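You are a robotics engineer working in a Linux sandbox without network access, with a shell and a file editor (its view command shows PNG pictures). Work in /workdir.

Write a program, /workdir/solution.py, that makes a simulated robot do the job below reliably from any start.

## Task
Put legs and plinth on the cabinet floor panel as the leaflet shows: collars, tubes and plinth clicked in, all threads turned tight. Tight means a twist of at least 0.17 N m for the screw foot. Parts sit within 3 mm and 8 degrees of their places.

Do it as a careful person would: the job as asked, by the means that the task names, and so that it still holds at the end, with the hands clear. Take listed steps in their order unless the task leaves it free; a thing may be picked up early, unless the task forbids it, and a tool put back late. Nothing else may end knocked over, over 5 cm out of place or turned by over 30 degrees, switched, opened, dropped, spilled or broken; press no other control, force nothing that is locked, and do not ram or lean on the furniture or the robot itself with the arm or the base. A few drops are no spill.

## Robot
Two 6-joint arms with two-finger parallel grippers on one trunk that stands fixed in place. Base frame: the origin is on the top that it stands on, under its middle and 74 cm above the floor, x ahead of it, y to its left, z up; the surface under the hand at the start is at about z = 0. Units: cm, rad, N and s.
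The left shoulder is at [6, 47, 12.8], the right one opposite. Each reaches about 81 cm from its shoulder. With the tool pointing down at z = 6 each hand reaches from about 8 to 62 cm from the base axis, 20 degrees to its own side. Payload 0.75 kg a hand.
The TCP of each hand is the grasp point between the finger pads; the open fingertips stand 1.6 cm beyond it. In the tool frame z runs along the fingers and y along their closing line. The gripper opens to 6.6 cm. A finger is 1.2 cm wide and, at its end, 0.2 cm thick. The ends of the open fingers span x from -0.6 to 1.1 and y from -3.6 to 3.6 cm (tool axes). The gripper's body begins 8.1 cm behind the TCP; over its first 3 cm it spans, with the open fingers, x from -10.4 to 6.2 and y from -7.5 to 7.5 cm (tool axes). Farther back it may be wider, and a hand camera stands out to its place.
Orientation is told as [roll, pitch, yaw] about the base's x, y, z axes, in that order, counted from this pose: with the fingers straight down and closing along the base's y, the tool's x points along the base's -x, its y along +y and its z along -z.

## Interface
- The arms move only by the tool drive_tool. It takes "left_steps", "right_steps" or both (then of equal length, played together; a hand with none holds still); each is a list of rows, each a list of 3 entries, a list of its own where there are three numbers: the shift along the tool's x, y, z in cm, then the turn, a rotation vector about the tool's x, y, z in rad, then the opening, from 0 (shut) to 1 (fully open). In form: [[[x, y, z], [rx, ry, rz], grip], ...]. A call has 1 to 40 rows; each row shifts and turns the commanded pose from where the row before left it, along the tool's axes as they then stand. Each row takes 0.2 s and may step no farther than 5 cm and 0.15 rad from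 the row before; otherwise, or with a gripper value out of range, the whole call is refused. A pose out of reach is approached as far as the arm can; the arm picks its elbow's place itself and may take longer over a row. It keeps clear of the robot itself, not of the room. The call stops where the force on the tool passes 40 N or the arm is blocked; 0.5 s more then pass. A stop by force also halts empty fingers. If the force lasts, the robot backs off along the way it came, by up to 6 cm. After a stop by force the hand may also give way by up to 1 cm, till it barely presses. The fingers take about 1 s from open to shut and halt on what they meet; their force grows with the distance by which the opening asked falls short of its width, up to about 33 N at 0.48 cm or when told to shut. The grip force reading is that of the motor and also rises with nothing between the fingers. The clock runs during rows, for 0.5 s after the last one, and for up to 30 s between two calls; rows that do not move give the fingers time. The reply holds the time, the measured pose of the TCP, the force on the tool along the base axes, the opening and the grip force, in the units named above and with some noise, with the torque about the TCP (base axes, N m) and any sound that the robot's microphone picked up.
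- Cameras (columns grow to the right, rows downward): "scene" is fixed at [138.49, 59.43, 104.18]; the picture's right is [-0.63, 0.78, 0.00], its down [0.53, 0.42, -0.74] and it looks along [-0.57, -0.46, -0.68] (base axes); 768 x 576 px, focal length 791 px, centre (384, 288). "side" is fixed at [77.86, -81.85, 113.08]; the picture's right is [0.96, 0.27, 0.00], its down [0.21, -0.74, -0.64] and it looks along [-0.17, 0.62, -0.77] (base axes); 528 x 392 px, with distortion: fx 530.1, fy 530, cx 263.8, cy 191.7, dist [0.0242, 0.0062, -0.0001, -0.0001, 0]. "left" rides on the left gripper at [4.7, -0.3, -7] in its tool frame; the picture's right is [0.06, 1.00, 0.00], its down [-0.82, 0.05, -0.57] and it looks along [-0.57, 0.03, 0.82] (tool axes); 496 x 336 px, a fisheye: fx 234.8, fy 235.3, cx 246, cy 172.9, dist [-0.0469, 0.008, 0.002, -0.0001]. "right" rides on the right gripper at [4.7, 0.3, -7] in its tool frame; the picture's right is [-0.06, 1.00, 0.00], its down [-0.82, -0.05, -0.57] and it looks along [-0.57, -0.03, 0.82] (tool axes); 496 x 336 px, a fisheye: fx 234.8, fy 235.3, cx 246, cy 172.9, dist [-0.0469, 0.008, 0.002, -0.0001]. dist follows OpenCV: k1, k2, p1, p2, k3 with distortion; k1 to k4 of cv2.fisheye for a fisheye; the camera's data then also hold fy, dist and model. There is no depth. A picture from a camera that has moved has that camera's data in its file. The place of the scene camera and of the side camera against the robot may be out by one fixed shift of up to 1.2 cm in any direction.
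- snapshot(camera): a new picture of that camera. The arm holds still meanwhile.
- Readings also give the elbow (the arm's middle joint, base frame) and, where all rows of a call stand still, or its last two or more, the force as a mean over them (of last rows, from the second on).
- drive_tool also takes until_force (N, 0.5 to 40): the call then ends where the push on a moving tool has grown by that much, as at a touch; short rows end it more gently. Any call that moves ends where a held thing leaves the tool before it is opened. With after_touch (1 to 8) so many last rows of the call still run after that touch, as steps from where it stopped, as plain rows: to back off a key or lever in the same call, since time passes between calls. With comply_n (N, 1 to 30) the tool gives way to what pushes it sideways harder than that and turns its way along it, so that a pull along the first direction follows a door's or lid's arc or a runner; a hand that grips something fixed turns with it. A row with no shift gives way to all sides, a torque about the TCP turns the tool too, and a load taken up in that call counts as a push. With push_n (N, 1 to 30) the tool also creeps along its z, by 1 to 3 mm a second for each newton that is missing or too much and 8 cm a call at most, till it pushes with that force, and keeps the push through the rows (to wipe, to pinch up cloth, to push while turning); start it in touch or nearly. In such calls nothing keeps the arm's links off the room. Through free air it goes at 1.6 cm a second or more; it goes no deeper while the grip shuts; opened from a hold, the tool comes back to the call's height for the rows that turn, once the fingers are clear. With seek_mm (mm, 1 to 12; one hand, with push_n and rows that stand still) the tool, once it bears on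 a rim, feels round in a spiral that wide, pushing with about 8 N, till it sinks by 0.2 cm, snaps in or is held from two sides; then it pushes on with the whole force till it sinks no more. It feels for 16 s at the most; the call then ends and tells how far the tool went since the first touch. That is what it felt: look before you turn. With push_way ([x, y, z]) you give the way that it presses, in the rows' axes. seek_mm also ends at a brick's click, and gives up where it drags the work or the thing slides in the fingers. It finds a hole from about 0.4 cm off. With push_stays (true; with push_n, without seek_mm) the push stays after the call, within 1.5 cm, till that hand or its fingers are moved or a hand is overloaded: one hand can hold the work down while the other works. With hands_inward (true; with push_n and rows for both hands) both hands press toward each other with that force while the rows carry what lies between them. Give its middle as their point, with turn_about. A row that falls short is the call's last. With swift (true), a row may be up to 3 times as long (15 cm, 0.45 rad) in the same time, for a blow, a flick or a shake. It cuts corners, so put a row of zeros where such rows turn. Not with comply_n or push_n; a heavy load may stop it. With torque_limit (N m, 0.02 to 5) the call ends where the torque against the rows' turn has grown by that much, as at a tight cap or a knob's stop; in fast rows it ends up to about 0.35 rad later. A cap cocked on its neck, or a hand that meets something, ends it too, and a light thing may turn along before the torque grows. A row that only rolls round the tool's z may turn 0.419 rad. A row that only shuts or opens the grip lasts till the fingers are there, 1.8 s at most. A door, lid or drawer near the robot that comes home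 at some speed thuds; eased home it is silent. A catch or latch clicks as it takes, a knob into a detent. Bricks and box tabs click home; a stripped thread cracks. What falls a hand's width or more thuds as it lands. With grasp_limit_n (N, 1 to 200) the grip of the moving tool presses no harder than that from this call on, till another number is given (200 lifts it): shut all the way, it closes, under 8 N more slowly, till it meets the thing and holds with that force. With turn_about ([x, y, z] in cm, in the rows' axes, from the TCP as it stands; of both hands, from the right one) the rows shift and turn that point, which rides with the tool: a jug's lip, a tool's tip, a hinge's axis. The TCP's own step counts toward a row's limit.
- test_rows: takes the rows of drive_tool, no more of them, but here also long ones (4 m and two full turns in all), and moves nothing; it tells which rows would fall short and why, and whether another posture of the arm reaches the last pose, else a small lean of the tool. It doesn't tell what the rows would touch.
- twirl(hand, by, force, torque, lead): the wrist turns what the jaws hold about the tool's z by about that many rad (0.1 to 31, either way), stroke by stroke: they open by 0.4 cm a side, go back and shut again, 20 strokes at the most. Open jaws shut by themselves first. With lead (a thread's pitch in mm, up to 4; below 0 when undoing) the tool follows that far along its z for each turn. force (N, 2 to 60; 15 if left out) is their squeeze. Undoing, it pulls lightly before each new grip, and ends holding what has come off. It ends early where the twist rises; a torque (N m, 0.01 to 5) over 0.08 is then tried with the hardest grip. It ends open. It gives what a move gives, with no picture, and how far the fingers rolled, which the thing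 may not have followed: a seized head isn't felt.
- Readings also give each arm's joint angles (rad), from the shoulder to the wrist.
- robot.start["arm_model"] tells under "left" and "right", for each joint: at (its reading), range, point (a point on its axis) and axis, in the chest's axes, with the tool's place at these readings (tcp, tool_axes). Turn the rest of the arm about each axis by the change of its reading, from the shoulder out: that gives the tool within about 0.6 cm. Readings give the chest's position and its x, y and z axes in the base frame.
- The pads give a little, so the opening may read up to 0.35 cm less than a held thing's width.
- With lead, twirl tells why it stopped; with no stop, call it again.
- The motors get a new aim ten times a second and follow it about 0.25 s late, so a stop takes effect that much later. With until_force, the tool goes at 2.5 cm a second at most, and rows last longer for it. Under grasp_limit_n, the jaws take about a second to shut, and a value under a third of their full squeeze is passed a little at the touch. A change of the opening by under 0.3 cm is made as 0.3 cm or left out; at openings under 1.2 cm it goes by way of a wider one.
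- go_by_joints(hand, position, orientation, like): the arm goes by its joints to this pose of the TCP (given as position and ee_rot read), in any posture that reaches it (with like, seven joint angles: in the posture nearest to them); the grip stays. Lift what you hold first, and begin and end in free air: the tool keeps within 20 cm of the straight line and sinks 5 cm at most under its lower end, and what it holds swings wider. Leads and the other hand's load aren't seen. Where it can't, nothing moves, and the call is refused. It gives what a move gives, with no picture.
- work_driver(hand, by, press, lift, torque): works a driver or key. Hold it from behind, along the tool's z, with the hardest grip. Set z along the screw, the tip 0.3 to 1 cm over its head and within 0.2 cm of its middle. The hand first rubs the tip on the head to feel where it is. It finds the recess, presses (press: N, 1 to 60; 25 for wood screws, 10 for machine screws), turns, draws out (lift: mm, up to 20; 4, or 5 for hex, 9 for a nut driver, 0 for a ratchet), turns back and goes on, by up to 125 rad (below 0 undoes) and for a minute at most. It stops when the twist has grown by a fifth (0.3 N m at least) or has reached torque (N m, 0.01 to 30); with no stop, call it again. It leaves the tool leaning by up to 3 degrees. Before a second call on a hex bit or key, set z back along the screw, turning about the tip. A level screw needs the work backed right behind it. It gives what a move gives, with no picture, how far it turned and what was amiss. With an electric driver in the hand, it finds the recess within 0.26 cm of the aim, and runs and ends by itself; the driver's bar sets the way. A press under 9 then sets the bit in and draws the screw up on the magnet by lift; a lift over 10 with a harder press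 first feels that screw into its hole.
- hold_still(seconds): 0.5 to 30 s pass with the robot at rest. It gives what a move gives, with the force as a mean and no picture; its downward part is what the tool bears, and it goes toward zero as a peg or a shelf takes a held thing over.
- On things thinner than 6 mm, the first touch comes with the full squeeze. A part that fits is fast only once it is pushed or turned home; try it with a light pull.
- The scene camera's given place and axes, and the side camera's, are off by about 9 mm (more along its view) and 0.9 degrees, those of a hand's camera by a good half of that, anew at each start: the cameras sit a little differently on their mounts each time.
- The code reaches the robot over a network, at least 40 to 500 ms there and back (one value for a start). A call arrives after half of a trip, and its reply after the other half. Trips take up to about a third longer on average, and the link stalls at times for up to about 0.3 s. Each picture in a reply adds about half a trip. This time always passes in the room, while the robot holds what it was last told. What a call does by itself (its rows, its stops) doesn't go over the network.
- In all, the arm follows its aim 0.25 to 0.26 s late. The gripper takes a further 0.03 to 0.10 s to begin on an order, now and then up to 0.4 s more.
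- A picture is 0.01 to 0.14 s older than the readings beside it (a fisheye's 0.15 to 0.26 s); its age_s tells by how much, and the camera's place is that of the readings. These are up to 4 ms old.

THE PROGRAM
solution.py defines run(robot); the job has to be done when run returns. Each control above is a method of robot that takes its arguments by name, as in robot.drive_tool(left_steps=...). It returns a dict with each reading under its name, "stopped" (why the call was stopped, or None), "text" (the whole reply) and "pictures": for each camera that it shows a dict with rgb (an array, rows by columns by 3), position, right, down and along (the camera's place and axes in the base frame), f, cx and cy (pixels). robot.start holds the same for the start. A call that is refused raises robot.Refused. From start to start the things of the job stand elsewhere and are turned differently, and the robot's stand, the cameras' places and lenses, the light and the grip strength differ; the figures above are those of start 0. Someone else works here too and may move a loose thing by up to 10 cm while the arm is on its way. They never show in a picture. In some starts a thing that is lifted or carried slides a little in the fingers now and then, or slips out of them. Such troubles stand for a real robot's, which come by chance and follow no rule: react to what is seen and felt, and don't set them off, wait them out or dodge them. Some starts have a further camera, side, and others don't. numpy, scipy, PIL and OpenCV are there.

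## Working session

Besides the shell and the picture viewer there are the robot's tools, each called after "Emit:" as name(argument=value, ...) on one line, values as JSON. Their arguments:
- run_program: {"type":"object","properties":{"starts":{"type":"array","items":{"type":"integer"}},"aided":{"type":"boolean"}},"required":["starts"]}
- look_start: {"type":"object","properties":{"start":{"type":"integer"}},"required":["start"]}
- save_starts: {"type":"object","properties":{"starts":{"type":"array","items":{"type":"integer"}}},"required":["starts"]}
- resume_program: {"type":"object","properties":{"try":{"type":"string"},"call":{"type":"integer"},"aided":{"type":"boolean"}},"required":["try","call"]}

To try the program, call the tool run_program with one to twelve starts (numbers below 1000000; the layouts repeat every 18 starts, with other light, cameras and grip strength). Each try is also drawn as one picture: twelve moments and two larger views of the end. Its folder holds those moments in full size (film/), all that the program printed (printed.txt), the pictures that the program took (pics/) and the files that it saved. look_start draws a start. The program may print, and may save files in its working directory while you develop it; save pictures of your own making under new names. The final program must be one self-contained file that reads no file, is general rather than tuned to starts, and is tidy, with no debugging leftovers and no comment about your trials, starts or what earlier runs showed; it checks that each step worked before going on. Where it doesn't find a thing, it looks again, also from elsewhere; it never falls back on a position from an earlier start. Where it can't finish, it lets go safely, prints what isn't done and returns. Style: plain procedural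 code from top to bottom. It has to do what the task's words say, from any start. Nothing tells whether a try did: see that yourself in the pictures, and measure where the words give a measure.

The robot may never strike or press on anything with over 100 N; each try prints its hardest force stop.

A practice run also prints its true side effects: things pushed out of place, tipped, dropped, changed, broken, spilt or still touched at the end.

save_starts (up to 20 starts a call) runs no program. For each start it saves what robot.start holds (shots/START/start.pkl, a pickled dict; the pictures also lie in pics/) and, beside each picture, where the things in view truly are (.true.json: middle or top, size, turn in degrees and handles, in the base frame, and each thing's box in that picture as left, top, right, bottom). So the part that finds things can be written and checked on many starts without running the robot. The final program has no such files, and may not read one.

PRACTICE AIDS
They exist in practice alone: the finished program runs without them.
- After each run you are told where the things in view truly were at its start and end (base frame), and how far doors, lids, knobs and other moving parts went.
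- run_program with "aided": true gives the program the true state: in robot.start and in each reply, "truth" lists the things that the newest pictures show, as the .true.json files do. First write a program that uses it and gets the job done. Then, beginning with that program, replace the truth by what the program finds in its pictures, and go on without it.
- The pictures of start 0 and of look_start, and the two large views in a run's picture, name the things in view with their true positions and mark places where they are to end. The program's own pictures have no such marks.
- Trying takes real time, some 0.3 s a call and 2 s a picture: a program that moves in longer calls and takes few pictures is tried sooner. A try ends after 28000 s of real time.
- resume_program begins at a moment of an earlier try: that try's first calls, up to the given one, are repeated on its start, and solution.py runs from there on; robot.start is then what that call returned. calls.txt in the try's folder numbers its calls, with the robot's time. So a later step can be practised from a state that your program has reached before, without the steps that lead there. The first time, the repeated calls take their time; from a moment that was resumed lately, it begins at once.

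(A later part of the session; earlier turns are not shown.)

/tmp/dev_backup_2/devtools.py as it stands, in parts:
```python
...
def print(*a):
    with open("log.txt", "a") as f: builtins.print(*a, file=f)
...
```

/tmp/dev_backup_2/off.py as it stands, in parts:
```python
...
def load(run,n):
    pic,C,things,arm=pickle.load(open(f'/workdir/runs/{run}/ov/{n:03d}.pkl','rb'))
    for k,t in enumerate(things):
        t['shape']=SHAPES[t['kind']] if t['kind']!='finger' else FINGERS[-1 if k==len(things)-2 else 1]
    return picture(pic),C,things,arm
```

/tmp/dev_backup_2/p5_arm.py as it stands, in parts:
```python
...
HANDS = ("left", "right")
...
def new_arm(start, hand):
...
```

View /workdir/start0/pics/000_scene.png

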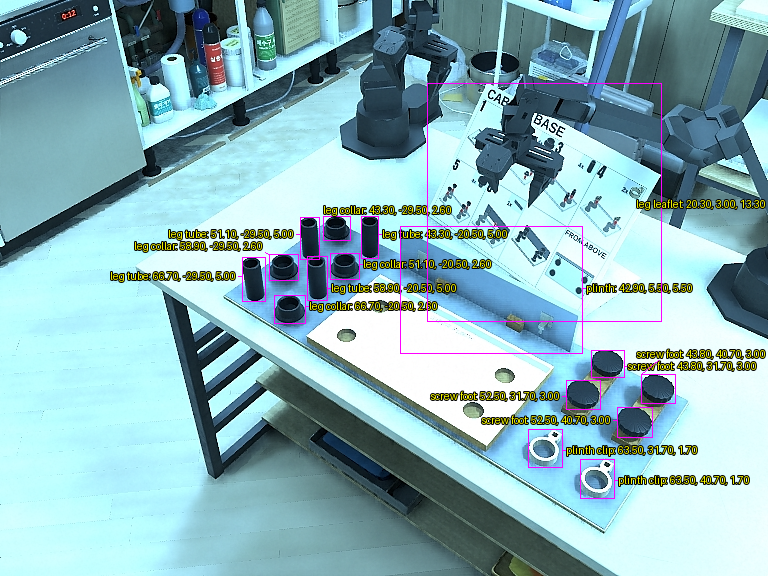

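```bash
cd /workdir/runs; head -c 1500 022_start10/calls.txt; echo; awk 'NR>=395 && NR<=470' 022_start10/calls.txt | cut -c1-260; ls 022_start10 | grep -v cp_
```

```text
1 0.2 s snapshot
2 3.4 s snapshot
3 4.9 s go_by_joints
4 9.0 s drive_tool
5 10.0 s go_by_joints
6 15.8 s drive_tool
7 16.1 s snapshot
8 20.1 s drive_tool
9 20.3 s snapshot
10 22.2 s drive_tool
11 25.9 s drive_tool
12 26.2 s snapshot
13 30.0 s drive_tool
14 30.2 s snapshot
15 32.6 s drive_tool
16 32.8 s snapshot
17 40.9 s hold_still
18 51.9 s drive_tool
19 52.1 s snapshot
20 55.0 s drive_tool
21 55.2 s snapshot
22 57.7 s drive_tool
23 57.9 s snapshot
24 60.6 s drive_tool
25 62.3 s drive_tool
26 67.3 s drive_tool
27 67.6 s snapshot
28 69.8 s drive_tool
29 71.1 s drive_tool
30 72.2 s drive_tool
31 73.5 s drive_tool
32 75.2 s drive_tool
33 79.7 s drive_tool
34 84.0 s drive_tool
35 84.2 s snapshot
36 86.4 s drive_tool
37 86.6 s snapshot
38 88.7 s drive_tool
39 88.9 s snapshot
40 91.2 s drive_tool
41 93.2 s drive_tool
42 96.0 s drive_tool
43 96.2 s snapshot
44 97.8 s hold_still
45 99.4 s drive_tool
46 101.1 s drive_tool
47 102.2 s drive_tool
48 103.6 s drive_tool
49 105.1 s drive_tool
50 106.7 s drive_tool
51 108.2 s drive_tool
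52 109.7 s drive_tool
53 111.7 s drive_tool
54 112.6 s drive_tool
55 113.8 s drive_tool
56 115.5 s drive_tool
57 116.8 s hold_still
58 133.0 s drive_tool
59 136.0 s drive_tool
60 136.3 s snapshot
61 138.6 s drive_tool
62 138.8 s snapshot
63 141.2 s drive_tool
64 141.4 s snapshot
65 143.2 s drive_tool
66 145.2 s drive_tool
67 149.8 s drive_tool
68 150.0 s snapshot
69 152.3 s drive_tool
70 153.8 s drive_tool
71 154.8 s drive_tool
72 155.9 s drive_tool
73 157.7
395 730.1 s drive_tool
396 733.1 s drive_tool
397 733.3 s snapshot
398 735.4 s drive_tool
399 735.6 s snapshot
400 737.6 s drive_tool
401 737.9 s snapshot
402 739.3 s drive_tool
403 740.4 s drive_tool
404 741.5 s drive_tool
405 743.4 s drive_tool
406 745.3 s drive_tool
407 748.5 s drive_tool
408 748.7 s snapshot
409 750.6 s hold_still
410 752.1 s drive_tool
411 753.3 s drive_tool
412 754.5 s drive_tool
413 755.6 s drive_tool
414 756.8 s drive_tool
415 757.9 s drive_tool
416 759.7 s drive_tool
417 763.0 s drive_tool
418 764.1 s drive_tool
419 764.4 s snapshot
420 766.2 s drive_tool
421 767.4 s drive_tool
422 767.6 s snapshot
423 771.2 s drive_tool
424 772.4 s hold_still
425 783.9 s drive_tool
426 784.2 s snapshot
427 786.4 s drive_tool
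428 786.6 s snapshot
429 788.8 s drive_tool
430 789.0 s snapshot
431 790.5 s drive_tool
432 792.2 s drive_tool
433 793.9 s drive_tool
434 798.9 s drive_tool
435 799.1 s snapshot
436 801.2 s drive_tool
437 802.8 s drive_tool
438 803.9 s drive_tool
439 805.1 s drive_tool
440 806.8 s drive_tool
441 811.6 s drive_tool
442 816.2 s drive_tool
443 816.4 s snapshot
444 818.7 s drive_tool
445 818.9 s snapshot
446 820.9 s drive_tool
447 821.2 s snapshot
448 823.5 s drive_tool
449 825.5 s drive_tool
450 828.9 s drive_tool
451 829.2 s snapshot
452 830.8 s hold_still
453 832.3 s drive_tool
454 833.5 s drive_tool
455 834.6 s drive_tool
456 835.7 s drive_tool
457 837.9 s drive_tool
458 839.0 s drive_tool
459 840.6 s drive_tool
460 841.8 s drive_tool
461 842.9 s drive_tool
462 844.9 s drive_tool
463 847.3 s drive_tool
464 847.5 s snapshot
465 849.6 s drive_tool
466 855.9 s drive_tool
467 863.7 s drive_tool
468 871.6 s drive_tool
469 879.5 s drive_tool
470 887.3 s drive_tool
calls.txt
film
film.png
log.txt
ov
pics
printed.txt
solution.py
```

```bash
cd /workdir/runs; for s in 0 13 7 5 15; do echo "=== $s"; grep -E "strokes|stroke |height|tight|Setback" 022_start$s/log.txt | cut -c1-120 | awk '/strokes/{n++} {print}' | head -75; done
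```

```text
=== 0
  strokes right 0.8 [1.02 0.24]
  height 0.891 panel [-0.35 -0.22] -0.2
  stroke 6 5.12 [0.34, -0.11, 0.2] [ 0.01  0.12 -0.25]
  stroke 6 5.12 [0.4, -0.16, 0.2] [-0.04  0.12 -0.15]
  stroke 6 5.08 [0.38, -0.15, 0.19] [-0.09  0.13 -0.05]
  stroke 6 5.04 [0.37, -0.1, 0.2] [-0.11  0.15 -0.17]
  stroke 6 5.04 [0.14, -0.33, -0.15] [-0.12 -0.02 -0.1 ]
Setback: the fingers have no hold of a foot.
  strokes right 0.8 [1.02 0.24]
  height 0.878 panel [-0.52 -0.4 ] -0.8
  stroke 6 5.12 [0.33, -0.1, 0.18] [0.01 0.13 0.06]
  stroke 6 5.12 [0.33, -0.12, 0.17] [-0.02  0.11  0.01]
  stroke 6 5.08 [0.41, -0.15, 0.18] [-0.05  0.1   0.02]
  stroke 6 5.04 [0.48, -0.19, 0.17] [-0.01  0.12  0.07]
  stroke 6 5.04 [0.35, -0.19, 0.14] [-0.02  0.14  0.09]
  stroke 6 5.04 [0.39, -0.16, 0.2] [-0.1   0.16  0.02]
  height 0.574 panel [-0.61 -0.41] -0.9
  stroke 6 5.04 [0.41, -0.18, 0.2] [-0.08  0.13  0.08]
  stroke 6 5.04 [0.43, -0.15, 0.19] [-0.03  0.13  0.09]
  stroke 6 5.04 [0.38, -0.12, 0.2] [-0.05  0.12  0.09]
  stroke 6 5.04 [0.4, -0.13, 0.19] [-0.12  0.12  0.13]
  stroke 6 5.04 [0.41, -0.13, 0.2] [-0.07  0.14 -0.04]
  stroke 6 5.04 [0.36, -0.13, 0.21] [-0.01  0.14  0.06]
  height 0.386 panel [-0.7  -0.45] -1.2
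  stroke 6 5.08 [0.35, -0.15, 0.18] [-0.08  0.06 -0.01]
  stroke 6 5.04 [0.45, -0.15, 0.16] [-0.11  0.08 -0.06]
  stroke 6 5.08 [0.33, -0.16, 0.18] [-0.07  0.09 -0.07]
  stroke 6 5.04 [0.44, -0.13, 0.17] [-0.06  0.11 -0.15]
  stroke 6 5.08 [0.17, -0.24, 0.15] [-0.03  0.1  -0.04]
  stroke 6 5.04 [0.46, -0.21, 0.19] [-0.07  0.11 -0.22]
  height 0.114 panel [-0.74 -0.48] -1.3
  stroke 6 5.08 [0.4, -0.15, 0.2] [-0.    0.09 -0.  ]
  stroke 6 5.08 [0.26, -0.13, 0.38] [-0.04  0.04 -0.24]
  stroke 6 5.12 [0.28, -0.15, 0.31] [-0.09  0.06 -0.2 ]
  stroke 6 5.12 [0.26, -0.19, 0.26] [-0.06  0.06 -0.23]
  height 0.025 panel [-0.72 -0.46] -1.3
  stroke 0 6.6 [0.29, -0.19, 0.07] [ 0.02 -0.13 -0.25]
  stroke 14 5.04 [0.34, -0.25, 0.66] [-0.11  0.   -0.18]
  stroke 14 5.08 [0.38, -0.23, 0.59] [-0.11  0.   -0.19]
  height 0.026 panel [-0.75 -0.49] -1.4
  tight 14 [0.59 0.52]
Setback: the left hand's picture does not match the kit.
Setback: the left hand's picture does not match the kit.
  strokes right 0.9 [ 1.68 -0.42]
  height 0.901 panel [-0.85 -0.45] -1.7
  stroke 6 5.12 [0.05, -0.17, 0.33] [-0.08  0.23 -0.1 ]
  stroke 6 5.04 [0.18, -0.22, 0.32] [-0.13  0.3  -0.08]
  stroke 6 5.04 [0.04, 0.04, 0.29] [-0.21  0.42 -0.06]
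  height 0.678 panel [-0.9  -0.52] -2.0
  stroke 6 5.04 [0.06, -0.25, 0.33] [-0.05  0.23 -0.05]
  stroke 6 5.04 [0.0, -0.19, 0.29] [-0.1   0.24 -0.01]
  stroke 6 5.04 [0.05, -0.19, 0.33] [-0.12  0.25 -0.1 ]
  height 0.323 panel [-0.82 -0.53] -1.8
  stroke 6 5.04 [0.17, 0.1, 0.31] [-0.01  0.23 -0.08]
  stroke 6 5.08 [-0.01, -0.19, 0.29] [ 0.08  0.15 -0.11]
  stroke 6 5.04 [0.01, -0.15, 0.34] [ 0.15  0.11 -0.17]
  height 0.079 panel [-0.74 -0.5 ] -1.6
  stroke 6 5.08 [0.06, -0.25, 0.47] [-0.12  0.3  -0.34]
  height 0.019 panel [-0.77 -0.5 ] -1.8
  stroke 0 6.6 [0.28, -0.06, 0.17] [ 0.11  0.03 -0.51]
  stroke 14 5.04 [0.36, -0.02, 0.69] [ 0.14  0.05 -0.52]
  stroke 14 5.04 [0.33, -0.04, 0.72] [ 0.13  0.05 -0.42]
  height 0.02 panel [-0.76 -0.51] -1.8
  tight 14 [0.52 0.55]
  strokes left 0.8 [ 0.24 -1.2 ]
  height 0.896 panel [-0.85 -0.44] -1.3
  stroke 6 5.12 [0.11, -0.45, 0.25] [0.2  0.39 0.28]
  stroke 6 5.12 [-0.1, -0.33, 0.15] [0.27 0.43 0.28]
  stroke 6 5.04 [0.16, -0.28, 0.25] [0.39 0.5  0.23]
  height 0.737 panel [-1.11 -0.28] -0.6
  stroke 6 5.08 [0.1, -0.43, 0.23] [0.28 0.22 0.25]
  stroke 6 5.12 [0.12, -0.29, 0.26] [0.36 0.29 0.21]
  stroke 6 5.04 [0.07, -0.31, 0.26] [0.47 0.43 0.2 ]
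  height 0.567 panel [-1.45 -0.04] 0.5
  stroke 6 5.04 [0.18, -0.38, 0.22] [0.34 0.12 0.19]
=== 13
  strokes right 1.0 [1.18 0.53]
  height 0.9 panel [-0.12 -0.1 ] -0.4
  stroke 6 5.11 [-0.17, 0.34, -0.03] [-0.1   0.05  0.11]
  stroke 6 5.11 [0.36, -0.21, 0.09] [-0.07  0.09  0.2 ]
  stroke 6 5.06 [0.34, -0.22, 0.13] [-0.11  0.1   0.18]
  stroke 6 5.06 [0.41, -0.23, 0.08] [-0.12  0.13  0.2 ]
  stroke 6 5.06 [-0.07, 0.25, -0.03] [-0.17  0.11  0.29]
  stroke 6 4.99 [0.33, -0.13, 0.14] [-0.2   0.12  0.37]
  stroke 6 4.95 [0.16, -0.02, 0.06] [-0.25  0.16  0.25]
  height 0.524 panel [-0.35 -0.49] -1.2
  stroke 6 5.06 [0.29, -0.24, 0.09] [-0.06  0.08  0.18]
  stroke 6 5.04 [0.38, -0.22, 0.15] [-0.15  0.09  0.1 ]
  stroke 6 4.95 [0.33, -0.25, 0.07] [-0.13  0.15  0.37]
  stroke 6 4.78 [-0.02, -0.18, -0.2] [ 0.04 -0.15  0.71]
Setback: the fingers have no hold of a foot.
  strokes right 0.8 [1.15 0.1 ]
  height 0.523 panel [-0.73 -0.9 ] -2.2
  stroke 6 5.06 [0.27, -0.11, 0.21] [-0.15  0.18  0.17]
  stroke 6 5.08 [0.34, -0.17, 0.23] [-0.13  0.2   0.06]
  stroke 6 5.13 [0.19, -0.29, 0.22] [-0.1   0.23  0.1 ]
  stroke 6 5.06 [0.37, -0.13, 0.25] [-0.14  0.32 -0.02]
  height 0.353 panel [-0.93 -1.  ] -2.8
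  stroke 6 5.06 [0.35, -0.22, 0.27] [-0.12  0.15 -0.03]
  stroke 6 5.11 [0.36, -0.11, 0.23] [-0.1   0.18 -0.09]
  stroke 6 5.11 [0.32, -0.12, 0.21] [-0.13  0.23 -0.16]
  stroke 6 5.06 [0.35, -0.17, 0.23] [-0.17  0.23 -0.12]
  height 0.165 panel [-1.05 -1.06] -3.0
  stroke 6 5.06 [0.32, -0.15, 0.26] [-0.15  0.14 -0.06]
  stroke 6 5.08 [0.31, -0.14, 0.27] [-0.18  0.19 -0.08]
  stroke 6 5.06 [0.3, -0.14, 0.53] [-0.11  0.2  -0.13]
  stroke 6 5.11 [0.26, -0.15, 0.52] [-0.05  0.23 -0.18]
  height 0.032 panel [-1.11 -1.11] -3.3
  stroke 0 6.6 [0.29, -0.24, 0.16] [-0.02 -0.   -0.08]
  stroke 14 5.08 [0.29, -0.21, 0.62] [ 0.02  0.12 -0.16]
  stroke 14 5.08 [0.33, -0.15, 0.62] [-0.06  0.08 -0.14]
  height 0.019 panel [-1.16 -1.13] -3.5
  tight 14 [0.46 0.46]
  strokes right 0.9 [ 1.77 -0.32]
  height 0.904 panel [-1.2  -1.14] -3.6
  stroke 6 5.06 [0.18, 0.06, 0.35] [-0.07  0.28 -0.34]
  stroke 6 4.95 [0.12, -0.24, 0.4] [-0.57  0.82 -0.37]
  stroke 6 4.71 [0.01, -0.15, 0.47] [-0.44  0.59 -0.35]
  height 0.58 panel [-1.75 -1.2 ] -5.7
  stroke 6 5.06 [0.18, 0.11, 0.33] [-0.08  0.23 -0.19]
  stroke 6 5.08 [0.16, -0.22, 0.34] [-0.18  0.37 -0.29]
  stroke 6 5.06 [-0.01, -0.12, 0.39] [-0.25  0.63 -0.13]
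  height 0.368 panel [-1.89 -1.5 ] -6.2
  stroke 6 5.06 [0.03, -0.17, 0.4] [-0.09  0.51 -0.1 ]
  stroke 6 5.08 [0.09, -0.16, 0.36] [-0.22  0.47 -0.17]
  stroke 6 5.06 [0.11, -0.19, 0.41] [-0.24  0.73 -0.06]
  height 0.05 panel [-2.02 -1.84] -6.5
  stroke 6 5.13 [0.09, -0.16, 0.59] [-0.18  0.27 -0.33]
  height 0.019 panel [-1.93 -1.84] -6.4
  stroke 0 6.6 [0.27, -0.04, 0.25] [ 0.09 -0.07 -0.33]
  stroke 14 5.06 [0.22, -0.14, 0.76] [ 0.08 -0.02 -0.39]
  stroke 14 5.06 [0.18, -0.24, 0.59] [ 0.07 -0.01 -0.35]
  height -0.084 panel [-1.93 -1.81] -6.4
  tight 14 [0.51 0.34]
  strokes left 0.8 [ 0.3  -1.27]
  height 0.892 panel [-1.88 -1.9 ] -6.3
  stroke 6 5.06 [-0.01, -0.24, 0.25] [0.19 0.23 0.08]
  stroke 6 5.06 [0.01, -0.21, 0.28] [0.25 0.26 0.01]
  stroke 6 5.06 [0.13, -0.36, 0.3] [0.21 0.21 0.08]
  height 0.733 panel [-1.95 -1.73] -5.9
  stroke 6 5.06 [0.05, -0.22, 0.28] [0.26 0.25 0.09]
  stroke 6 5.06 [0.04, -0.24, 0.27] [0.26 0.24 0.07]
  stroke 6 5.06 [0.05, -0.2, 0.27] [ 0.22  0.27 -0.03]
  height 0.564 panel [-2.05 -1.49] -5.4
  stroke 6 5.06 [-0.08, -0.27, 0.26] [ 0.11  0.33 -0.03]
  stroke 6 5.06 [0.02, -0.28, 0.3] [0.11 0.23 0.23]
  stroke 6 5.06 [0.11, -0.21, 0.3] [-0.    0.21 -0.03]
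  height 0.372 panel [-1.99 -1.25] -5.4
  stroke 6 5.06 [0.04, -0.22, 0.28] [0.16 0.5  0.09]
  stroke 6 5.13 [-0.15, -0.2, 0.23] [ 0.08  0.35 -0.03]
  stroke 6 5.08 [0.04, -0.17, 0.26] [-0.02  0.34 -0.  ]
=== 7
  strokes right 1.0 [1.19 0.53]
  height 0.884 panel [-0.33  0.03] -0.4
  stroke 6 5.09 [0.25, -0.29, 0.1] [ 0.01 -0.16  0.03]
  stroke 6 5.06 [0.35, -0.17, 0.06] [-0.03 -0.16 -0.05]
  stroke 6 5.06 [0.21, -0.05, 0.07] [-0.04 -0.15  0.03]
  stroke 6 5.06 [0.34, -0.25, 0.1] [-0.03 -0.17  0.15]
  stroke 6 4.93 [0.36, -0.24, 0.08] [-0.08 -0.1   0.09]
  stroke 6 4.86 [0.39, -0.25, 0.08] [-0.13 -0.13  0.15]
  stroke 6 4.8 [0.2, 0.08, 0.06] [-0.18 -0.05  0.12]
  height 0.732 panel [-0.65 -0.47] -1.5
  stroke 6 5.06 [0.46, -0.26, 0.06] [-0.09 -0.03  0.11]
  stroke 6 4.99 [0.34, -0.22, 0.06] [-0.15 -0.07  0.02]
  stroke 6 4.8 [-0.05, 0.08, -0.04] [-0.14  0.01  0.13]
  stroke 6 4.7 [0.38, -0.27, 0.1] [-0.19  0.07  0.08]
  stroke 6 4.64 [0.37, -0.31, 0.08] [-0.34  0.09  0.08]
  stroke 6 4.58 [0.38, -0.24, 0.09] [-0.44  0.26  0.05]
Setback: the fingers have no hold of a foot.
  strokes right 0.8 [ 1.26 -0.05]
  height 0.385 panel [-1.39 -1.49] -3.8
  stroke 6 5.06 [0.35, -0.19, 0.3] [-0.42  0.34  0.09]
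  stroke 6 4.96 [0.28, -0.2, 0.29] [-0.51  0.44  0.15]
  stroke 6 4.9 [0.03, -0.13, 0.05] [-0.61  0.56  0.17]
  stroke 6 4.83 [0.35, -0.21, 0.26] [-0.64  0.68  0.24]
  height 0.169 panel [-1.67 -1.75] -4.7
  stroke 6 5.06 [0.33, -0.15, 0.25] [-0.45  0.35  0.14]
  stroke 6 4.9 [0.35, -0.15, 0.29] [-0.46  0.54  0.28]
  stroke 6 4.74 [0.22, -0.2, 0.42] [-0.78  0.8   0.14]
  height -0.04 panel [-2.03 -2.09] -5.8
  stroke 0 6.59 [0.28, -0.21, 0.14] [-0.18 -0.14  0.12]
  stroke 14 4.7 [0.41, -0.25, 0.5] [-0.41  0.02  0.14]
  stroke 14 4.51 [0.37, -0.25, 0.51] [-0.43  0.06  0.09]
Setback: the fingers have no hold of a foot.
  strokes right 0.7000000000000001 [ 1.31 -0.13]
  height -0.04 panel [-2.89 -2.56] -8.4
  stroke 0 6.59 [0.31, -0.24, 0.13] [-0.1  -0.22  0.08]
  stroke 14 4.67 [0.19, -0.35, 0.5] [-0.39 -0.02 -0.01]
  stroke 14 4.64 [0.17, -0.32, 0.5] [-0.44  0.08  0.04]
  height -0.034 panel [-3.38 -2.81] -10.0
  tight 14 [0.37 0.37]
  strokes right 0.6000000000000001 [ 1.81 -0.28]
  height 0.863 panel [-3.4  -2.79] -9.9
  stroke 6 5.06 [0.38, -0.14, 0.25] [-0.36  0.3   0.17]
  stroke 6 5.09 [0.37, -0.2, 0.28] [-0.39  0.43  0.19]
  stroke 6 5.06 [0.39, -0.14, 0.27] [-0.45  0.55  0.21]
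  height 0.628 panel [-3.3  -3.03] -9.8
  stroke 6 5.09 [0.36, -0.12, 0.26] [-0.33  0.44  0.18]
  stroke 6 5.06 [0.33, -0.05, 0.3] [-0.4   0.67  0.2 ]
  stroke 6 4.83 [0.16, -0.18, 0.33] [-0.83  1.1   0.23]
  height 0.303 panel [-3.44 -3.56] -10.3
  stroke 6 5.09 [0.46, -0.16, 0.27] [-0.25  0.28  0.11]
  stroke 6 5.12 [0.36, -0.1, 0.24] [-0.23  0.42  0.08]
  stroke 6 5.06 [0.37, -0.11, 0.42] [-0.41  0.54  0.12]
  height 0.059 panel [-3.36 -3.74] -10.2
  stroke 6 5.12 [0.28, -0.11, 0.42] [-0.25  0.22 -0.12]
  height 0.015 panel [-3.18 -3.68] -9.8
  stroke 0 6.59 [0.24, -0.21, 0.12] [-0.07 -0.12 -0.11]
  stroke 14 5.02 [0.44, -0.14, 0.49] [-0.06 -0.18 -0.13]
  stroke 14 4.74 [0.44, -0.31, 0.59] [-0.68  0.21 -0.15]
  height 0.017 panel [-2.85 -4.76] -12.9
  tight 14 [0.37 0.47]
  strokes left 0.8 [ 0.05 -1.13]
  height 0.892 panel [-2.86 -4.93] -12.7
  stroke 6 5.06 [-0.04, -0.36, 0.28] [ 0.05 -0.07  0.07]
  stroke 6 5.06 [0.07, -0.27, 0.26] [ 0.01 -0.06  0.08]
  stroke 6 5.09 [0.03, -0.27, 0.3] [-0.02 -0.01  0.06]
  stroke 6 5.09 [0.06, -0.29, 0.28] [0.   0.02 0.15]
  height 0.721 panel [-2.83 -4.91] -12.7
  stroke 6 5.09 [0.0, -0.21, 0.29] [0.02 0.01 0.06]
  stroke 6 5.09 [0.12, -0.29, 0.24] [ 0.03 -0.02  0.11]
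  stroke 6 5.09 [-0.03, -0.25, 0.27] [ 0.04 -0.04  0.11]
  stroke 6 5.09 [-0.06, -0.22, 0.29] [ 0.04 -0.11  0.14]
  height 0.541 panel [-2.81 -4.92] -12.7
  stroke 6 5.12 [0.03, -0.3, 0.27] [ 0.03 -0.14  0.12]
  stroke 6 5.09 [0.09, -0.25, 0.31] [ 0.03 -0.16  0.11]
  stroke 6 5.06 [0.08, -0.27, 0.31] [-0.01 -0.19  0.16]
=== 5
  strokes right 1.0 [1.18 0.53]
  height 0.891 panel [-0.14  0.03] -0.0
  stroke 6 5.07 [-0.15, 0.3, -0.02] [ 0.01 -0.14  0.18]
  stroke 6 5.11 [0.25, -0.27, 0.07] [ 0.02 -0.1   0.35]
  stroke 6 5.11 [0.31, -0.07, 0.06] [-0.01 -0.11  0.32]
  stroke 6 5.07 [0.21, -0.04, 0.03] [ 0.03 -0.06  0.37]
  stroke 6 5.03 [0.2, -0.19, 0.1] [ 0.01 -0.09  0.36]
  stroke 6 5.07 [0.27, -0.28, 0.1] [-0.01 -0.08  0.46]
  stroke 6 4.96 [-0.02, 0.4, -0.06] [ 0.01 -0.05  0.57]
  height 0.732 panel [-0.39 -0.22] -0.8
  stroke 6 5.03 [0.36, -0.14, 0.12] [-0.02  0.03  0.46]
  stroke 6 4.77 [-0.14, 0.21, 0.19] [-0.06 -0.13  1.35]
Setback: the fingers have no hold of a foot.
  strokes right 0.8 [1.03 0.24]
  height 0.723 panel [-0.56 -0.39] -1.3
  stroke 6 5.07 [0.3, -0.05, 0.22] [-0.03  0.09  0.16]
  stroke 6 5.07 [0.24, -0.18, 0.2] [-0.07  0.13 -0.07]
  stroke 6 5.03 [0.28, -0.18, 0.22] [-0.03  0.17 -0.08]
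  stroke 6 5.0 [0.31, -0.2, 0.15] [-0.09  0.25  0.03]
  stroke 6 4.74 [0.26, -0.26, 0.18] [-0.19  0.35 -0.07]
  stroke 6 4.66 [0.3, -0.18, 0.22] [-0.21  0.45 -0.14]
  height 0.354 panel [-1.03 -0.72] -2.2
  stroke 6 4.77 [0.32, -0.19, 0.17] [-0.11  0.24  0.02]
  stroke 6 4.66 [0.08, 0.13, 0.07] [-0.25  0.33 -0.12]
  stroke 6 4.62 [0.3, -0.25, 0.25] [-0.29  0.51 -0.12]
  stroke 6 4.55 [0.26, -0.22, 0.25] [-0.4   0.66 -0.1 ]
Setback: the fingers have no hold of a foot.
  strokes right 0.7000000000000001 [1.08 0.04]
  height 0.342 panel [-1.94 -1.52] -5.4
  stroke 6 5.11 [0.44, -0.15, 0.17] [-0.13  0.14 -0.16]
  stroke 6 5.03 [0.22, -0.19, 0.22] [-0.13  0.23 -0.18]
  stroke 6 5.03 [0.29, -0.18, 0.28] [-0.12  0.27 -0.22]
  stroke 6 4.92 [0.33, -0.19, 0.23] [-0.28  0.37 -0.17]
  stroke 6 4.77 [0.21, -0.33, 0.36] [-0.42  0.47 -0.25]
  height 0.146 panel [-2.52 -1.77] -7.3
  stroke 6 5.07 [0.28, -0.17, 0.29] [-0.13  0.06 -0.33]
  stroke 6 5.07 [-0.19, 0.38, -0.14] [-0.08  0.06 -0.3 ]
  stroke 6 5.11 [0.3, -0.17, 0.29] [-0.07  0.06 -0.3 ]
  height 0.048 panel [-2.42 -1.78] -7.1
  stroke 0 6.59 [0.28, -0.2, 0.11] [-0.01  0.01 -0.22]
  stroke 14 5.03 [0.28, -0.24, 0.57] [-0.06 -0.03 -0.22]
  stroke 14 5.03 [0.25, -0.18, 0.63] [-0.05 -0.02 -0.22]
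  height 0.045 panel [-2.48 -1.78] -7.2
  tight 14 [0.46 0.52]
Setback: a foot does not go into its seat.
  strokes right 0.7000000000000001 [ 1.68 -0.42]
  height 0.897 panel [-2.9  -1.74] -7.9
  stroke 6 5.07 [0.3, -0.15, 0.2] [ 0.03  0.07 -0.04]
  stroke 6 5.11 [0.34, -0.02, 0.27] [ 0.04  0.11 -0.09]
  stroke 6 5.11 [0.32, -0.09, 0.26] [ 0.02  0.2  -0.08]
  height 0.569 panel [-2.88 -1.8 ] -7.9
  stroke 6 5.07 [0.22, -0.16, 0.2] [ 0.01  0.13 -0.15]
  stroke 6 5.07 [0.29, -0.04, 0.27] [-0.09  0.27 -0.07]
  stroke 6 5.07 [0.25, -0.01, 0.27] [-0.12  0.33  0.02]
  height 0.253 panel [-2.94 -1.93] -8.1
  stroke 6 5.07 [0.39, -0.07, 0.28] [-0.15  0.23 -0.14]
  stroke 6 5.11 [0.29, -0.02, 0.29] [-0.1   0.29 -0.14]
  stroke 6 5.0 [0.26, -0.07, 0.33] [-0.5   0.56 -0.2 ]
  height -0.051 panel [-2.95 -2.11] -8.2
  stroke 0 6.59 [0.28, -0.12, 0.12] [-0.1  -0.06 -0.31]
  stroke 14 5.03 [0.4, -0.14, 0.69] [-0.13 -0.14 -0.39]
  stroke 14 5.03 [0.4, -0.12, 0.67] [-0.09 -0.15 -0.36]
  height -0.055 panel [-3.02 -2.12] -8.3
  tight 14 [0.57 0.55]
  strokes left 0.8 [ 0.36 -1.34]
  height 0.895 panel [-3.05 -2.05] -7.7
  stroke 6 5.11 [0.03, -0.27, 0.25] [ 0.16  0.14 -0.03]
  stroke 6 5.14 [0.05, -0.25, 0.24] [ 0.29  0.33 -0.12]
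  stroke 6 5.07 [0.03, -0.23, 0.27] [ 0.43  0.46 -0.11]
  height 0.712 panel [-3.47 -1.8 ] -6.4
  stroke 6 5.07 [0.05, -0.23, 0.31] [ 0.11  0.07 -0.11]
  stroke 6 5.11 [0.06, -0.27, 0.28] [ 0.11  0.16 -0.19]
  stroke 6 5.14 [0.02, -0.25, 0.24] [ 0.23  0.11 -0.13]
  height 0.528 panel [-3.62 -1.71] -5.8
  stroke 6 5.07 [0.07, -0.22, 0.24] [ 0.13  0.02 -0.13]
=== 15
  strokes right 1.0 [1.18 0.52]
  height 0.899 panel [-0.15 -0.16] -0.2
  stroke 6 5.11 [0.1, 0.04, 0.01] [-0.07  0.06  0.04]
  stroke 6 5.08 [0.03, 0.19, -0.03] [-0.15  0.05 -0.03]
  stroke 6 5.04 [0.13, 0.04, 0.05] [-0.14  0.06 -0.12]
  stroke 6 5.04 [0.04, 0.38, -0.06] [-0.12  0.04  0.04]
  stroke 6 5.04 [0.26, -0.21, 0.08] [-0.1   0.05 -0.01]
  stroke 6 4.93 [0.02, 0.31, -0.05] [-0.17  0.08 -0.03]
  stroke 6 4.82 [-0.11, 0.34, -0.03] [-0.22  0.11 -0.02]
  height 0.742 panel [-0.52 -0.5 ] -1.4
  stroke 6 5.04 [0.33, -0.23, 0.12] [-0.16  0.07 -0.03]
  stroke 6 5.04 [0.04, -0.06, -0.03] [-0.12  0.08 -0.05]
  stroke 6 4.82 [0.49, -0.13, 0.1] [-0.09  0.12  0.5 ]
  stroke 6 4.75 [0.09, 0.07, 0.04] [-0.21  0.19 -0.04]
  stroke 6 4.72 [0.29, -0.24, 0.11] [-0.2   0.27  0.1 ]
  stroke 6 4.64 [0.32, -0.22, 0.14] [-0.31  0.43 -0.1 ]
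  stroke 6 4.57 [0.35, -0.18, 0.15] [-0.45  0.57 -0.1 ]
Setback: the fingers have no hold of a foot.
  strokes right 0.8 [1.11 0.07]
  height 0.504 panel [-1.34 -1.76] -4.1
  stroke 6 5.08 [0.29, -0.2, 0.25] [-0.27  0.22 -0.17]
  stroke 6 5.04 [0.28, -0.28, 0.26] [-0.27  0.25 -0.14]
  stroke 6 5.04 [0.23, -0.17, 0.24] [-0.3   0.31 -0.08]
  stroke 6 4.97 [0.25, -0.23, 0.26] [-0.38  0.43 -0.11]
  stroke 6 4.9 [0.19, -0.08, 0.22] [-0.39  0.52 -0.23]
  height 0.085 panel [-1.7  -2.02] -5.0
  stroke 6 5.08 [0.14, -0.08, 0.26] [-0.22  0.27 -0.15]
  stroke 6 5.04 [0.24, -0.11, 0.24] [-0.25  0.32 -0.26]
  height 0.008 panel [-1.83 -2.08] -5.4
  stroke 0 6.59 [0.12, 0.0, 0.04] [-0.13  0.13 -0.31]
  stroke 14 5.08 [0.22, -0.08, 0.27] [-0.18  0.1  -0.19]
  stroke 14 5.08 [0.23, -0.14, 0.69] [-0.11  0.14 -0.21]
  height -0.039 panel [-1.84 -2.12] -5.5
  tight 14 [0.23 0.65]
  stroke 0 6.59 [0.24, -0.17, 0.12] [-0.15  0.14 -0.25]
  stroke 14 5.08 [0.24, -0.14, 0.63] [-0.05  0.13 -0.28]
  stroke 14 5.08 [0.23, -0.13, 0.68] [-0.13  0.1  -0.33]
  height -0.056 panel [-1.82 -2.14] -5.5
  tight 14 [0.51 0.56]
Setback: the left hand's picture does not match the kit.
Setback: the left hand's picture does not match the kit.
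```

```bash
cd /workdir; ls shots | tr '\n' ' '; echo; python3 - <<'E'
import json,glob
for s in range(18):
    f=glob.glob(f'shots/{s}/pics/*scene*.true.json')
    if not f: continue
    d=json.load(open(f[0]))
    for t in d if isinstance(d,list) else d.get('things',d):
        if 'leaflet' in t['name']: print(s,t)
E
grep -h CARRY runs/022_start*/log.txt | awk '{print $3,$4}' | sort | uniq -c; grep -h CARRY runs/022_start*/log.txt | sed -E "s/.*t=[0-9.]+ //" | python3 -c "
import sys,re
for l in sys.stdin:
    t=float(re.search(r\"'tilt': ([0-9.]+)\",l).group(1))
    if t>=0.85: print(l.strip())
" | sort | cut -c1-140
```

```text
0 1 10 100 11 12 123456 13 14 15 16 17 18 19 2 20 21 213 22 23 27182 3 31337 4 41 4321 5 55555 58 6 7 700001 77 8 812345 9 900017 999 
0 {'name': 'leg leaflet', 'centre': [20.3, 3.0, 13.3], 'size': [42.0, 19.3, 26.5], 'yaw': 78.0, 'tilt': 0, 'foot_top_z': [0.0, 26.5], 'box': [427, 83, 661, 321]}
1 {'name': 'leg leaflet', 'centre': [22.1, 3.2, 13.3], 'size': [42.0, 19.3, 26.5], 'yaw': 86.0, 'tilt': 0, 'foot_top_z': [0.0, 26.5], 'box': [295, 148, 456, 316]}
2 {'name': 'leg leaflet', 'centre': [17.2, 2.1, 13.3], 'size': [42.0, 19.3, 26.5], 'yaw': 88.0, 'tilt': 0, 'foot_top_z': [0.0, 26.5], 'box': [48, 14, 312, 313]}
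3 {'name': 'leg leaflet', 'centre': [20.8, 3.4, 13.3], 'size': [42.0, 19.3, 26.5], 'yaw': 79.0, 'tilt': 0, 'foot_top_z': [0.0, 26.5], 'box': [519, 74, 754, 349]}
4 {'name': 'leg leaflet', 'centre': [18.5, 4.0, 13.3], 'size': [42.0, 19.3, 26.5], 'yaw': 98.0, 'tilt': 0, 'foot_top_z': [0.0, 26.5], 'box': [468, 74, 738, 340]}
5 {'name': 'leg leaflet', 'centre': [17.6, 2.4, 13.3], 'size': [42.0, 19.3, 26.5], 'yaw': 88.0, 'tilt': 0, 'foot_top_z': [0.0, 26.5], 'box': [27, 0, 311, 267]}
6 {'name': 'leg leaflet', 'centre': [17.9, 5.1, 13.3], 'size': [42.0, 19.3, 26.5], 'yaw': 88.0, 'tilt': 0, 'foot_top_z': [0.0, 26.5], 'box': [506, 109, 758, 377]}
7 {'name': 'leg leaflet', 'centre': [20.1, 9.1, 13.3], 'size': [42.0, 19.3, 26.5], 'yaw': 94.0, 'tilt': 0, 'foot_top_z': [0.0, 26.5], 'box': [41, 0, 302, 305]}
8 {'name': 'leg leaflet', 'centre': [21.0, 6.8, 13.3], 'size': [42.0, 19.3, 26.5], 'yaw': 97.0, 'tilt': 0, 'foot_top_z': [0.0, 26.5], 'box': [462, 93, 728, 355]}
9 {'name': 'leg leaflet', 'centre': [18.9, 2.9, 13.3], 'size': [42.0, 19.3, 26.5], 'yaw': 94.0, 'tilt': 0, 'foot_top_z': [0.0, 26.5], 'box': [298, 113, 453, 278]}
11 {'name': 'leg leaflet', 'centre': [21.6, 5.6, 13.3], 'size': [42.0, 19.3, 26.5], 'yaw': 92.0, 'tilt': 0, 'foot_top_z': [0.0, 26.5], 'box': [475, 80, 734, 354]}
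12 {'name': 'leg leaflet', 'centre': [22.9, 2.3, 13.3], 'size': [42.0, 19.3, 26.5], 'yaw': 89.0, 'tilt': 0, 'foot_top_z': [0.0, 26.5], 'box': [0, 60, 293, 398]}
13 {'name': 'leg leaflet', 'centre': [16.3, 4.0, 13.3], 'size': [42.0, 19.3, 26.5], 'yaw': 91.0, 'tilt': 0, 'foot_top_z': [0.0, 26.5], 'box': [267, 113, 423, 306]}
14 {'name': 'leg leaflet', 'centre': [20.9, 8.6, 13.3], 'size': [42.0, 19.3, 26.5], 'yaw': 88.0, 'tilt': 0, 'foot_top_z': [0.0, 26.5], 'box': [1, 36, 282, 330]}
15 {'name': 'leg leaflet', 'centre': [20.5, 8.5, 13.3], 'size': [42.0, 19.3, 26.5], 'yaw': 82.0, 'tilt': 0, 'foot_top_z': [0.0, 26.5], 'box': [80, 0, 333, 266]}
16 {'name': 'leg leaflet', 'centre': [19.7, 2.4, 13.3], 'size': [42.0, 19.3, 26.5], 'yaw': 95.0, 'tilt': 0, 'foot_top_z': [0.0, 26.5], 'box': [469, 110, 714, 348]}
17 {'name': 'leg leaflet', 'centre': [19.8, 4.0, 13.3], 'size': [42.0, 19.3, 26.5], 'yaw': 96.0, 'tilt': 0, 'foot_top_z': [0.0, 26.5], 'box': [459, 150, 661, 359]}
     12 left clip
     16 left collar
     24 left foot
      5 left plinth
     16 left tube
      6 right clip
     32 right collar
      6 right foot
     56 right tube
left foot [42.54 39.55  0.9 ] -> [ 49.33 -11.06   8.6 ] {'cost': 0.84, 'tilt': 1.0, 'from': 5.63, 'to': 5.37}
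left foot [43.16 31.62  0.9 ] -> [50.44 -9.29  8.6 ] {'cost': 1.44, 'tilt': 1.0, 'from': 5.37, 'to': 5.37}
left foot [43.24 40.57  0.9 ] -> [50.76 -9.39  8.6 ] {'cost': 0.95, 'tilt': 1.0, 'from': 5.5, 'to': 5.37}
left foot [43.25 41.41  0.9 ] -> [53.5  -8.08  8.6 ] {'cost': 1.16, 'tilt': 1.0, 'from': 5.5, 'to': 5.5}
left foot [43.33 39.61  0.9 ] -> [ 49.77 -12.42   8.6 ] {'cost': 1.15, 'tilt': 1.0, 'from': 5.63, 'to': 5.37}
left foot [52.61 40.61  0.9 ] -> [52.81 -9.74  8.59] {'cost': 1.28, 'tilt': 1.0, 'from': 5.63, 'to': 5.5}
left foot [52.61 40.61  0.9 ] -> [52.81 -9.74  8.59] {'cost': 1.31, 'tilt': 1.0, 'from': 5.63, 'to': 5.5}
left foot [52.61 40.61  0.9 ] -> [52.81 -9.78  8.59] {'cost': 1.3, 'tilt': 1.0, 'from': 5.63, 'to': 5.5}
left foot [53.08 41.54  0.9 ] -> [55.66 -7.52  8.59] {'cost': 1.64, 'tilt': 1.1, 'from': 5.37, 'to': 5.24}
left foot [53.08 41.55  0.9 ] -> [55.69 -7.57  8.59] {'cost': 1.63, 'tilt': 1.1, 'from': 5.37, 'to': 5.24}
left foot [53.08 41.55  0.9 ] -> [55.69 -7.57  8.59] {'cost': 1.66, 'tilt': 1.1, 'from': 5.37, 'to': 5.24}
right collar [ 50.16 -20.39   0.9 ] -> [54.77 -7.92  1.7 ] {'cost': 1.46, 'tilt': 0.9, 'from': 1.7, 'to': 1.18}
right collar [ 51.01 -19.73   0.9 ] -> [55.48 -7.21  1.7 ] {'cost': 1.55, 'tilt': 0.9, 'from': 1.7, 'to': 1.18}
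right collar [ 52.24 -19.64   0.9 ] -> [56.7  -7.11  1.69] {'cost': 1.64, 'tilt': 0.9, 'from': 1.7, 'to': 1.18}
right foot [54.33  3.5   2.71] -> [64.2  -8.92  8.6 ] {'cost': 1.97, 'tilt': 0.9, 'from': 1.05, 'to': 0.65}
right foot [54.91  4.22  2.71] -> [64.35 -8.11  8.6 ] {'cost': 1.21, 'tilt': 0.9, 'from': 1.18, 'to': 0.65}
right foot [55.29  3.33  2.71] -> [65.01 -8.91  8.6 ] {'cost': 1.56, 'tilt': 0.9, 'from': 1.05, 'to': 0.65}
right foot [55.43  5.32  2.71] -> [64.76 -7.26  8.6 ] {'cost': 1.02, 'tilt': 0.9, 'from': 1.05, 'to': 0.65}
right foot [55.91  4.01  2.71] -> [65.31 -8.13  8.59] {'cost': 1.29, 'tilt': 0.9, 'from': 0.65, 'to': 0.65}
right foot [58.02  5.17  2.7 ] -> [65.62 -7.37  8.59] {'cost': 1.32, 'tilt': 1.0, 'from': 0.39, 'to': 1.05}
right tube [ 42.25 -31.21   0.9 ] -> [64.41 -8.04  3.09] {'cost': 0.6, 'tilt': 0.9, 'from': 0.79, 'to': 0.79}
right tube [ 42.78 -32.04   0.9 ] -> [64.42 -8.81  3.1 ] {'cost': 0.6, 'tilt': 0.9, 'from': 0.92, 'to': 0.79}
right tube [ 43.23 -31.26   0.9 ] -> [65.37 -8.06  3.09] {'cost': 0.6, 'tilt': 0.9, 'from': 0.92, 'to': 0.79}
right tube [ 43.24 -32.38   0.9 ] -> [64.98 -8.91  3.09] {'cost': 0.6, 'tilt': 0.9, 'from': 0.92, 'to': 0.79}
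right tube [ 43.34 -32.24   0.9 ] -> [65.8  -9.38  3.09] {'cost': 0.6, 'tilt': 0.9, 'from': 0.79, 'to': 0.79}
right tube [ 50.06 -39.1    0.  ] -> [64.43 -7.84  3.1 ] {'cost': 0.62, 'tilt': 0.9, 'from': 6.02, 'to': 0.79}
```

```bash
cd /workdir/runs; sed -n '544,600p' 022_start10/log.txt | cut -c1-330; cat 022_start10/printed.txt | tail; cat ../dev/off.py ../dev/cp.sh ../dev/sub.py ../dev/mont.py
```

```text
CHECKPOINT before_foot0 t 1321.5
CARRY t=1320.2 left foot [43.33 39.61  0.9 ] -> [ 49.77 -12.42   8.6 ] {'cost': 1.15, 'tilt': 1.0, 'from': 5.63, 'to': 5.37}
  look #165 t=1331.3 seen [347. 302.] change [ 0.02 -0.01 -0.08] [-0.1 -0.1 -0.1] gain 1.57
  shows foot [45. 43.]
  look #166 t=1334.0 seen [284. 225.] change [ 0.01 -0.02  0.02] [-0.  0. -0.] gain 1.50
  shows foot [60.3  45.65]
  look #167 t=1336.7 seen [149.  94.] change [-0.08 -0.02  0.01] [-0.  0.  0.] gain 0.81
  shows foot [27.93  3.62]
  fill foot [27.93  3.62] 569 569
    trim [-0.14 -0.22 -0.19] [-0.4  0.4 -0.1]
    trim [ 0.06 -0.01 -0.19] [-0.3 -0.1  0.3]
  took foot 5.03 [27.93  3.62] [ 3.45 -0.    2.92]
  drive t 1349.3 [ 49.57 -12.09  20.6 ] F [10.6, -11.7, 5.1] w 5.01 stopped in row 28 (left hand): the force on the tool passed its limit at 40 N (the reading ['the left upper arm leant on something, up to 23 N']
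  look #168 t=1349.3 seen [76. 76.] change [-0.01 -0.04  0.07] [ 0.1 -0.  -0. ] gain 1.46
  refit #169 t=1349.3 seen [10.  8.] change [ 0.14 -0.25  0.13] [-2.8 -1.5 -0. ] gain 1.46
CHECKPOINT foot0_0 t 1351.1
  drive t 1353.0 [ 49.31 -11.69  19.28] F [-15.6, 19.3, -1.1] w 5.01  ['the left upper arm leant on something, up to 20 N']
    trim [0.05 0.01 0.  ] [-0.6 -0.6  0.1]
  drive t 1354.8 [ 49.34 -11.72  18.36] F [-14.4, 16.8, 3.9] w 5.01  ['the left upper arm leant on something, up to 26 N']
  landed foot [-0.04  0.02  2.74 -0.02 -0.02 -0.  ]
  drive t 1356.2 [ 49.39 -11.63  17.74] F [-17.1, 20.4, 3.3] w 5.01  ['the left upper arm leant on something, up to 31 N', 'hardest press of base, trunk or arm so far: 31 N']
  pushed [-0.03  0.17  2.11 -0.01 -0.01  0.  ] [-17.1, 20.4, 3.3]
  drive t 1357.4 [ 49.28 -11.53  17.66] F [4.4, -5.0, 3.5] w 5.01 stopped in row 3 (left hand): the force on the tool passed its limit at 40 N (the readings ['the left upper arm leant on something, up to 36 N', 'hardest press of base, trunk or arm so far: 35 N']
  pushed [-0.16  0.3   2.03 -0.   -0.   -0.  ] [4.4, -5.0, 3.5]
  drive t 1358.6 [ 49.25 -11.46  18.74] F [6.9, -8.1, 0.0] w 5.01  ['the left upper arm leant on something, up to 29 N', 'hardest press of base, trunk or arm so far: 35 N']
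    follow(job, arm, qs[1:])
    ~~~~~~^^^^^^^^^^^^^^^^^^
  File "solution.py", line 949, in follow
    return drive(job, arm, leading_aims(arm, [arm["q"]] + qs), rest)
  File "solution.py", line 913, in drive
    return play(job, arm, rows_through(arm, aims, rest, pace), **options)
  File "solution.py", line 909, in play
    return reply
           ^^^^^
UnboundLocalError: cannot access local variable 'reply' where it is not associated with a value
import sys,glob
exec(''.join(open(f).read() for f in sorted(glob.glob('/workdir/dev/p[0-9]*.py'))+['/workdir/dev/devtools.py']))
print=builtins.print
sys.path.insert(0,'/workdir/dev')
from mont import mont
def trace(*a): pass
def load(run,n):
    pic,C,things,arm=pickle.load(open(f'/workdir/runs/{run}/ov/{n:03d}.pkl','rb'))
    for k,t in enumerate(things):
        t['shape']=SHAPES[t['kind']] if t['kind']!='finger' else FINGERS[-1 if k==len(things)-2 else 1]
    return picture(pic),C,things,arm
#!/bin/bash
# cp.sh run name -> call number of that checkpoint
f=runs/$1/log.txt; [ -f $f ] || f=runs/$1/printed.txt
for t in $(grep "CHECKPOINT $2 " $f | awk '{print $4}'); do grep " $t s hold_still" runs/$1/calls.txt; done
def sub(p, pairs):
    p='/workdir/dev/'+p
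    s=open(p).read()
    for a,b in pairs:
        assert s.count(a)==1,(p,a,s.count(a))
        s=s.replace(a,b)
    open(p,'w').write(s)
import sys, cv2, numpy as np
def mont(ims,cols,out='/tmp/a.png',scale=1.0,labels=None):
    ims=[cv2.imread(i) if isinstance(i,str) else i for i in ims]
    ims=[cv2.resize(i,None,fx=scale,fy=scale,interpolation=cv2.INTER_CUBIC if scale>1 else cv2.INTER_AREA) for i in ims]
    h=max(i.shape[0] for i in ims); w=max(i.shape[1] for i in ims)
    rows=-(-len(ims)//cols); M=np.zeros((rows*h,cols*w,3),'u1')
    for k,i in enumerate(ims):
        M[k//cols*h:k//cols*h+i.shape[0],k%cols*w:k%cols*w+i.shape[1]]=i
        if labels: cv2.putText(M,str(labels[k]),(k%cols*w+3,k//cols*h+14),0,.5,(0,255,255),1)
    cv2.imwrite(out,M)
if __name__=='__main__':
    f=sys.argv[3:]
    mont(f,int(sys.argv[1]),scale=float(sys.argv[2]),labels=[x.split('/')[-1][:-4] for x in f])
```

```bash
cd /workdir/runs; grep -h -o -E "\['[^]]*\]$" 02[12]_start*/log.txt | sed -E 's/[0-9.]+ ?N//g; s/[0-9.]+ s//g; s/[0-9.]+/#/g' | sort | uniq -c | sort -rn | head -20; echo; grep -l leant 0*/log.txt 0*/printed.txt; for f in $(grep -l leant 02*/log.txt); do echo $f; awk '/CARRY|strokes/{c=$0} /leant/{if(c!=p){print c; print substr($0,1,200)}; p=c}' $f; done
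```

```text
    118 ['heard: snap']
     12 ['the left upper arm leant on something, up to ']
     10 ['the left upper arm leant on something, up to ', 'hardest press of base, trunk or arm so far: ']

021_start10/log.txt
022_start0/log.txt
022_start10/log.txt
022_start15/log.txt
021_start10/log.txt
CARRY t=928.2 left clip [63.99 39.85  0.9 ] -> [55.3   1.55  2.69] {'cost': 0.25, 'tilt': 0.6, 'from': 5.89, 'to': 5.89}
  drive t 959.9 [55.19  1.61  6.75] F [-0.9, 2.0, 6.3] w 4.34  ['the left upper arm leant on something, up to 11 N']
022_start0/log.txt
CARRY t=1328.1 left foot [53.08 41.55  0.9 ] -> [55.69 -7.57  8.59] {'cost': 1.66, 'tilt': 1.1, 'from': 5.37, 'to': 5.24}
  drive t 1391.5 [55.57 -7.36 14.1 ] F [-8.1, 7.9, 3.0] w 5.0  ['the left upper arm leant on something, up to 7 N']
022_start10/log.txt
CARRY t=1320.2 left foot [43.33 39.61  0.9 ] -> [ 49.77 -12.42   8.6 ] {'cost': 1.15, 'tilt': 1.0, 'from': 5.63, 'to': 5.37}
  drive t 1349.3 [ 49.57 -12.09  20.6 ] F [10.6, -11.7, 5.1] w 5.01 stopped in row 28 (left hand): the force on the tool passed its limit at 40 N (the reading ['the left upper arm leant on something, 
022_start15/log.txt
CARRY t=1115.8 left foot [52.61 40.61  0.9 ] -> [52.81 -9.74  8.59] {'cost': 1.31, 'tilt': 1.0, 'from': 5.63, 'to': 5.5}
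  drive t 1139.5 [52.5  -9.38 19.64] F [-20.0, 22.5, -2.9] w 5.0  ['the left upper arm leant on something, up to 13 N']
```

```bash
cd /workdir; cat > /tmp/arm.py <<'E'
exec(open('/workdir/dev/off.py').read())
st=pickle.load(open('/workdir/shots/0/start.pkl','rb'))
for h in HANDS:
    a=new_arm(st,h); m=a['model']
    print(h); print(m['points']); print(m['axes']); print(m['range']); print(m['at'])
E
python3 /tmp/arm.py; python3 dev/mont.py 3 0.6 runs/022_start10/film/*.png 2>/dev/null; ls runs/022_start10/film
```

```text
left
[[ 6.01 47.    8.  ]
 [ 6.01 47.   12.8 ]
 [18.82 28.57 33.58]
 [29.76 12.83 39.3 ]
 [35.23  4.97 42.16]
 [35.14  5.11 31.68]]
[[ 0.    0.   -1.  ]
 [ 0.82  0.57  0.  ]
 [ 0.82  0.57  0.  ]
 [-0.55  0.79 -0.29]
 [ 0.82  0.57  0.  ]
 [ 0.01 -0.01  1.  ]]
[[-3.05  3.05]
 [-1.82  1.22]
 [ 0.03  3.11]
 [-3.05  3.05]
 [-1.83  2.2 ]
 [-3.05  3.05]]
[ 0.96  0.63  0.65 -0.    1.88  0.96]
right
[[  5.97 -47.     8.  ]
 [  5.97 -47.    12.8 ]
 [  8.92 -43.61  43.06]
 [ 21.64 -29.02  48.07]
 [ 27.99 -21.72  50.58]
 [ 27.93 -21.8   40.11]]
[[ 0.    0.    1.  ]
 [-0.75  0.66  0.  ]
 [-0.75  0.66  0.  ]
 [ 0.64  0.73  0.25]
 [-0.75  0.66 -0.  ]
 [-0.01 -0.01 -1.  ]]
[[-3.05  3.05]
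 [-1.82  1.22]
 [ 0.03  3.11]
 [-3.05  3.05]
 [-1.83  2.2 ]
 [-3.05  3.05]]
[ 0.85 -0.05  1.37 -0.    1.83  0.85]
00_0s.png
01_41s.png
02_99s.png
03_185s.png
04_289s.png
05_453s.png
06_733s.png
07_914s.png
08_1031s.png
09_1172s.png
10_1261s.png
11_1359s.png
```

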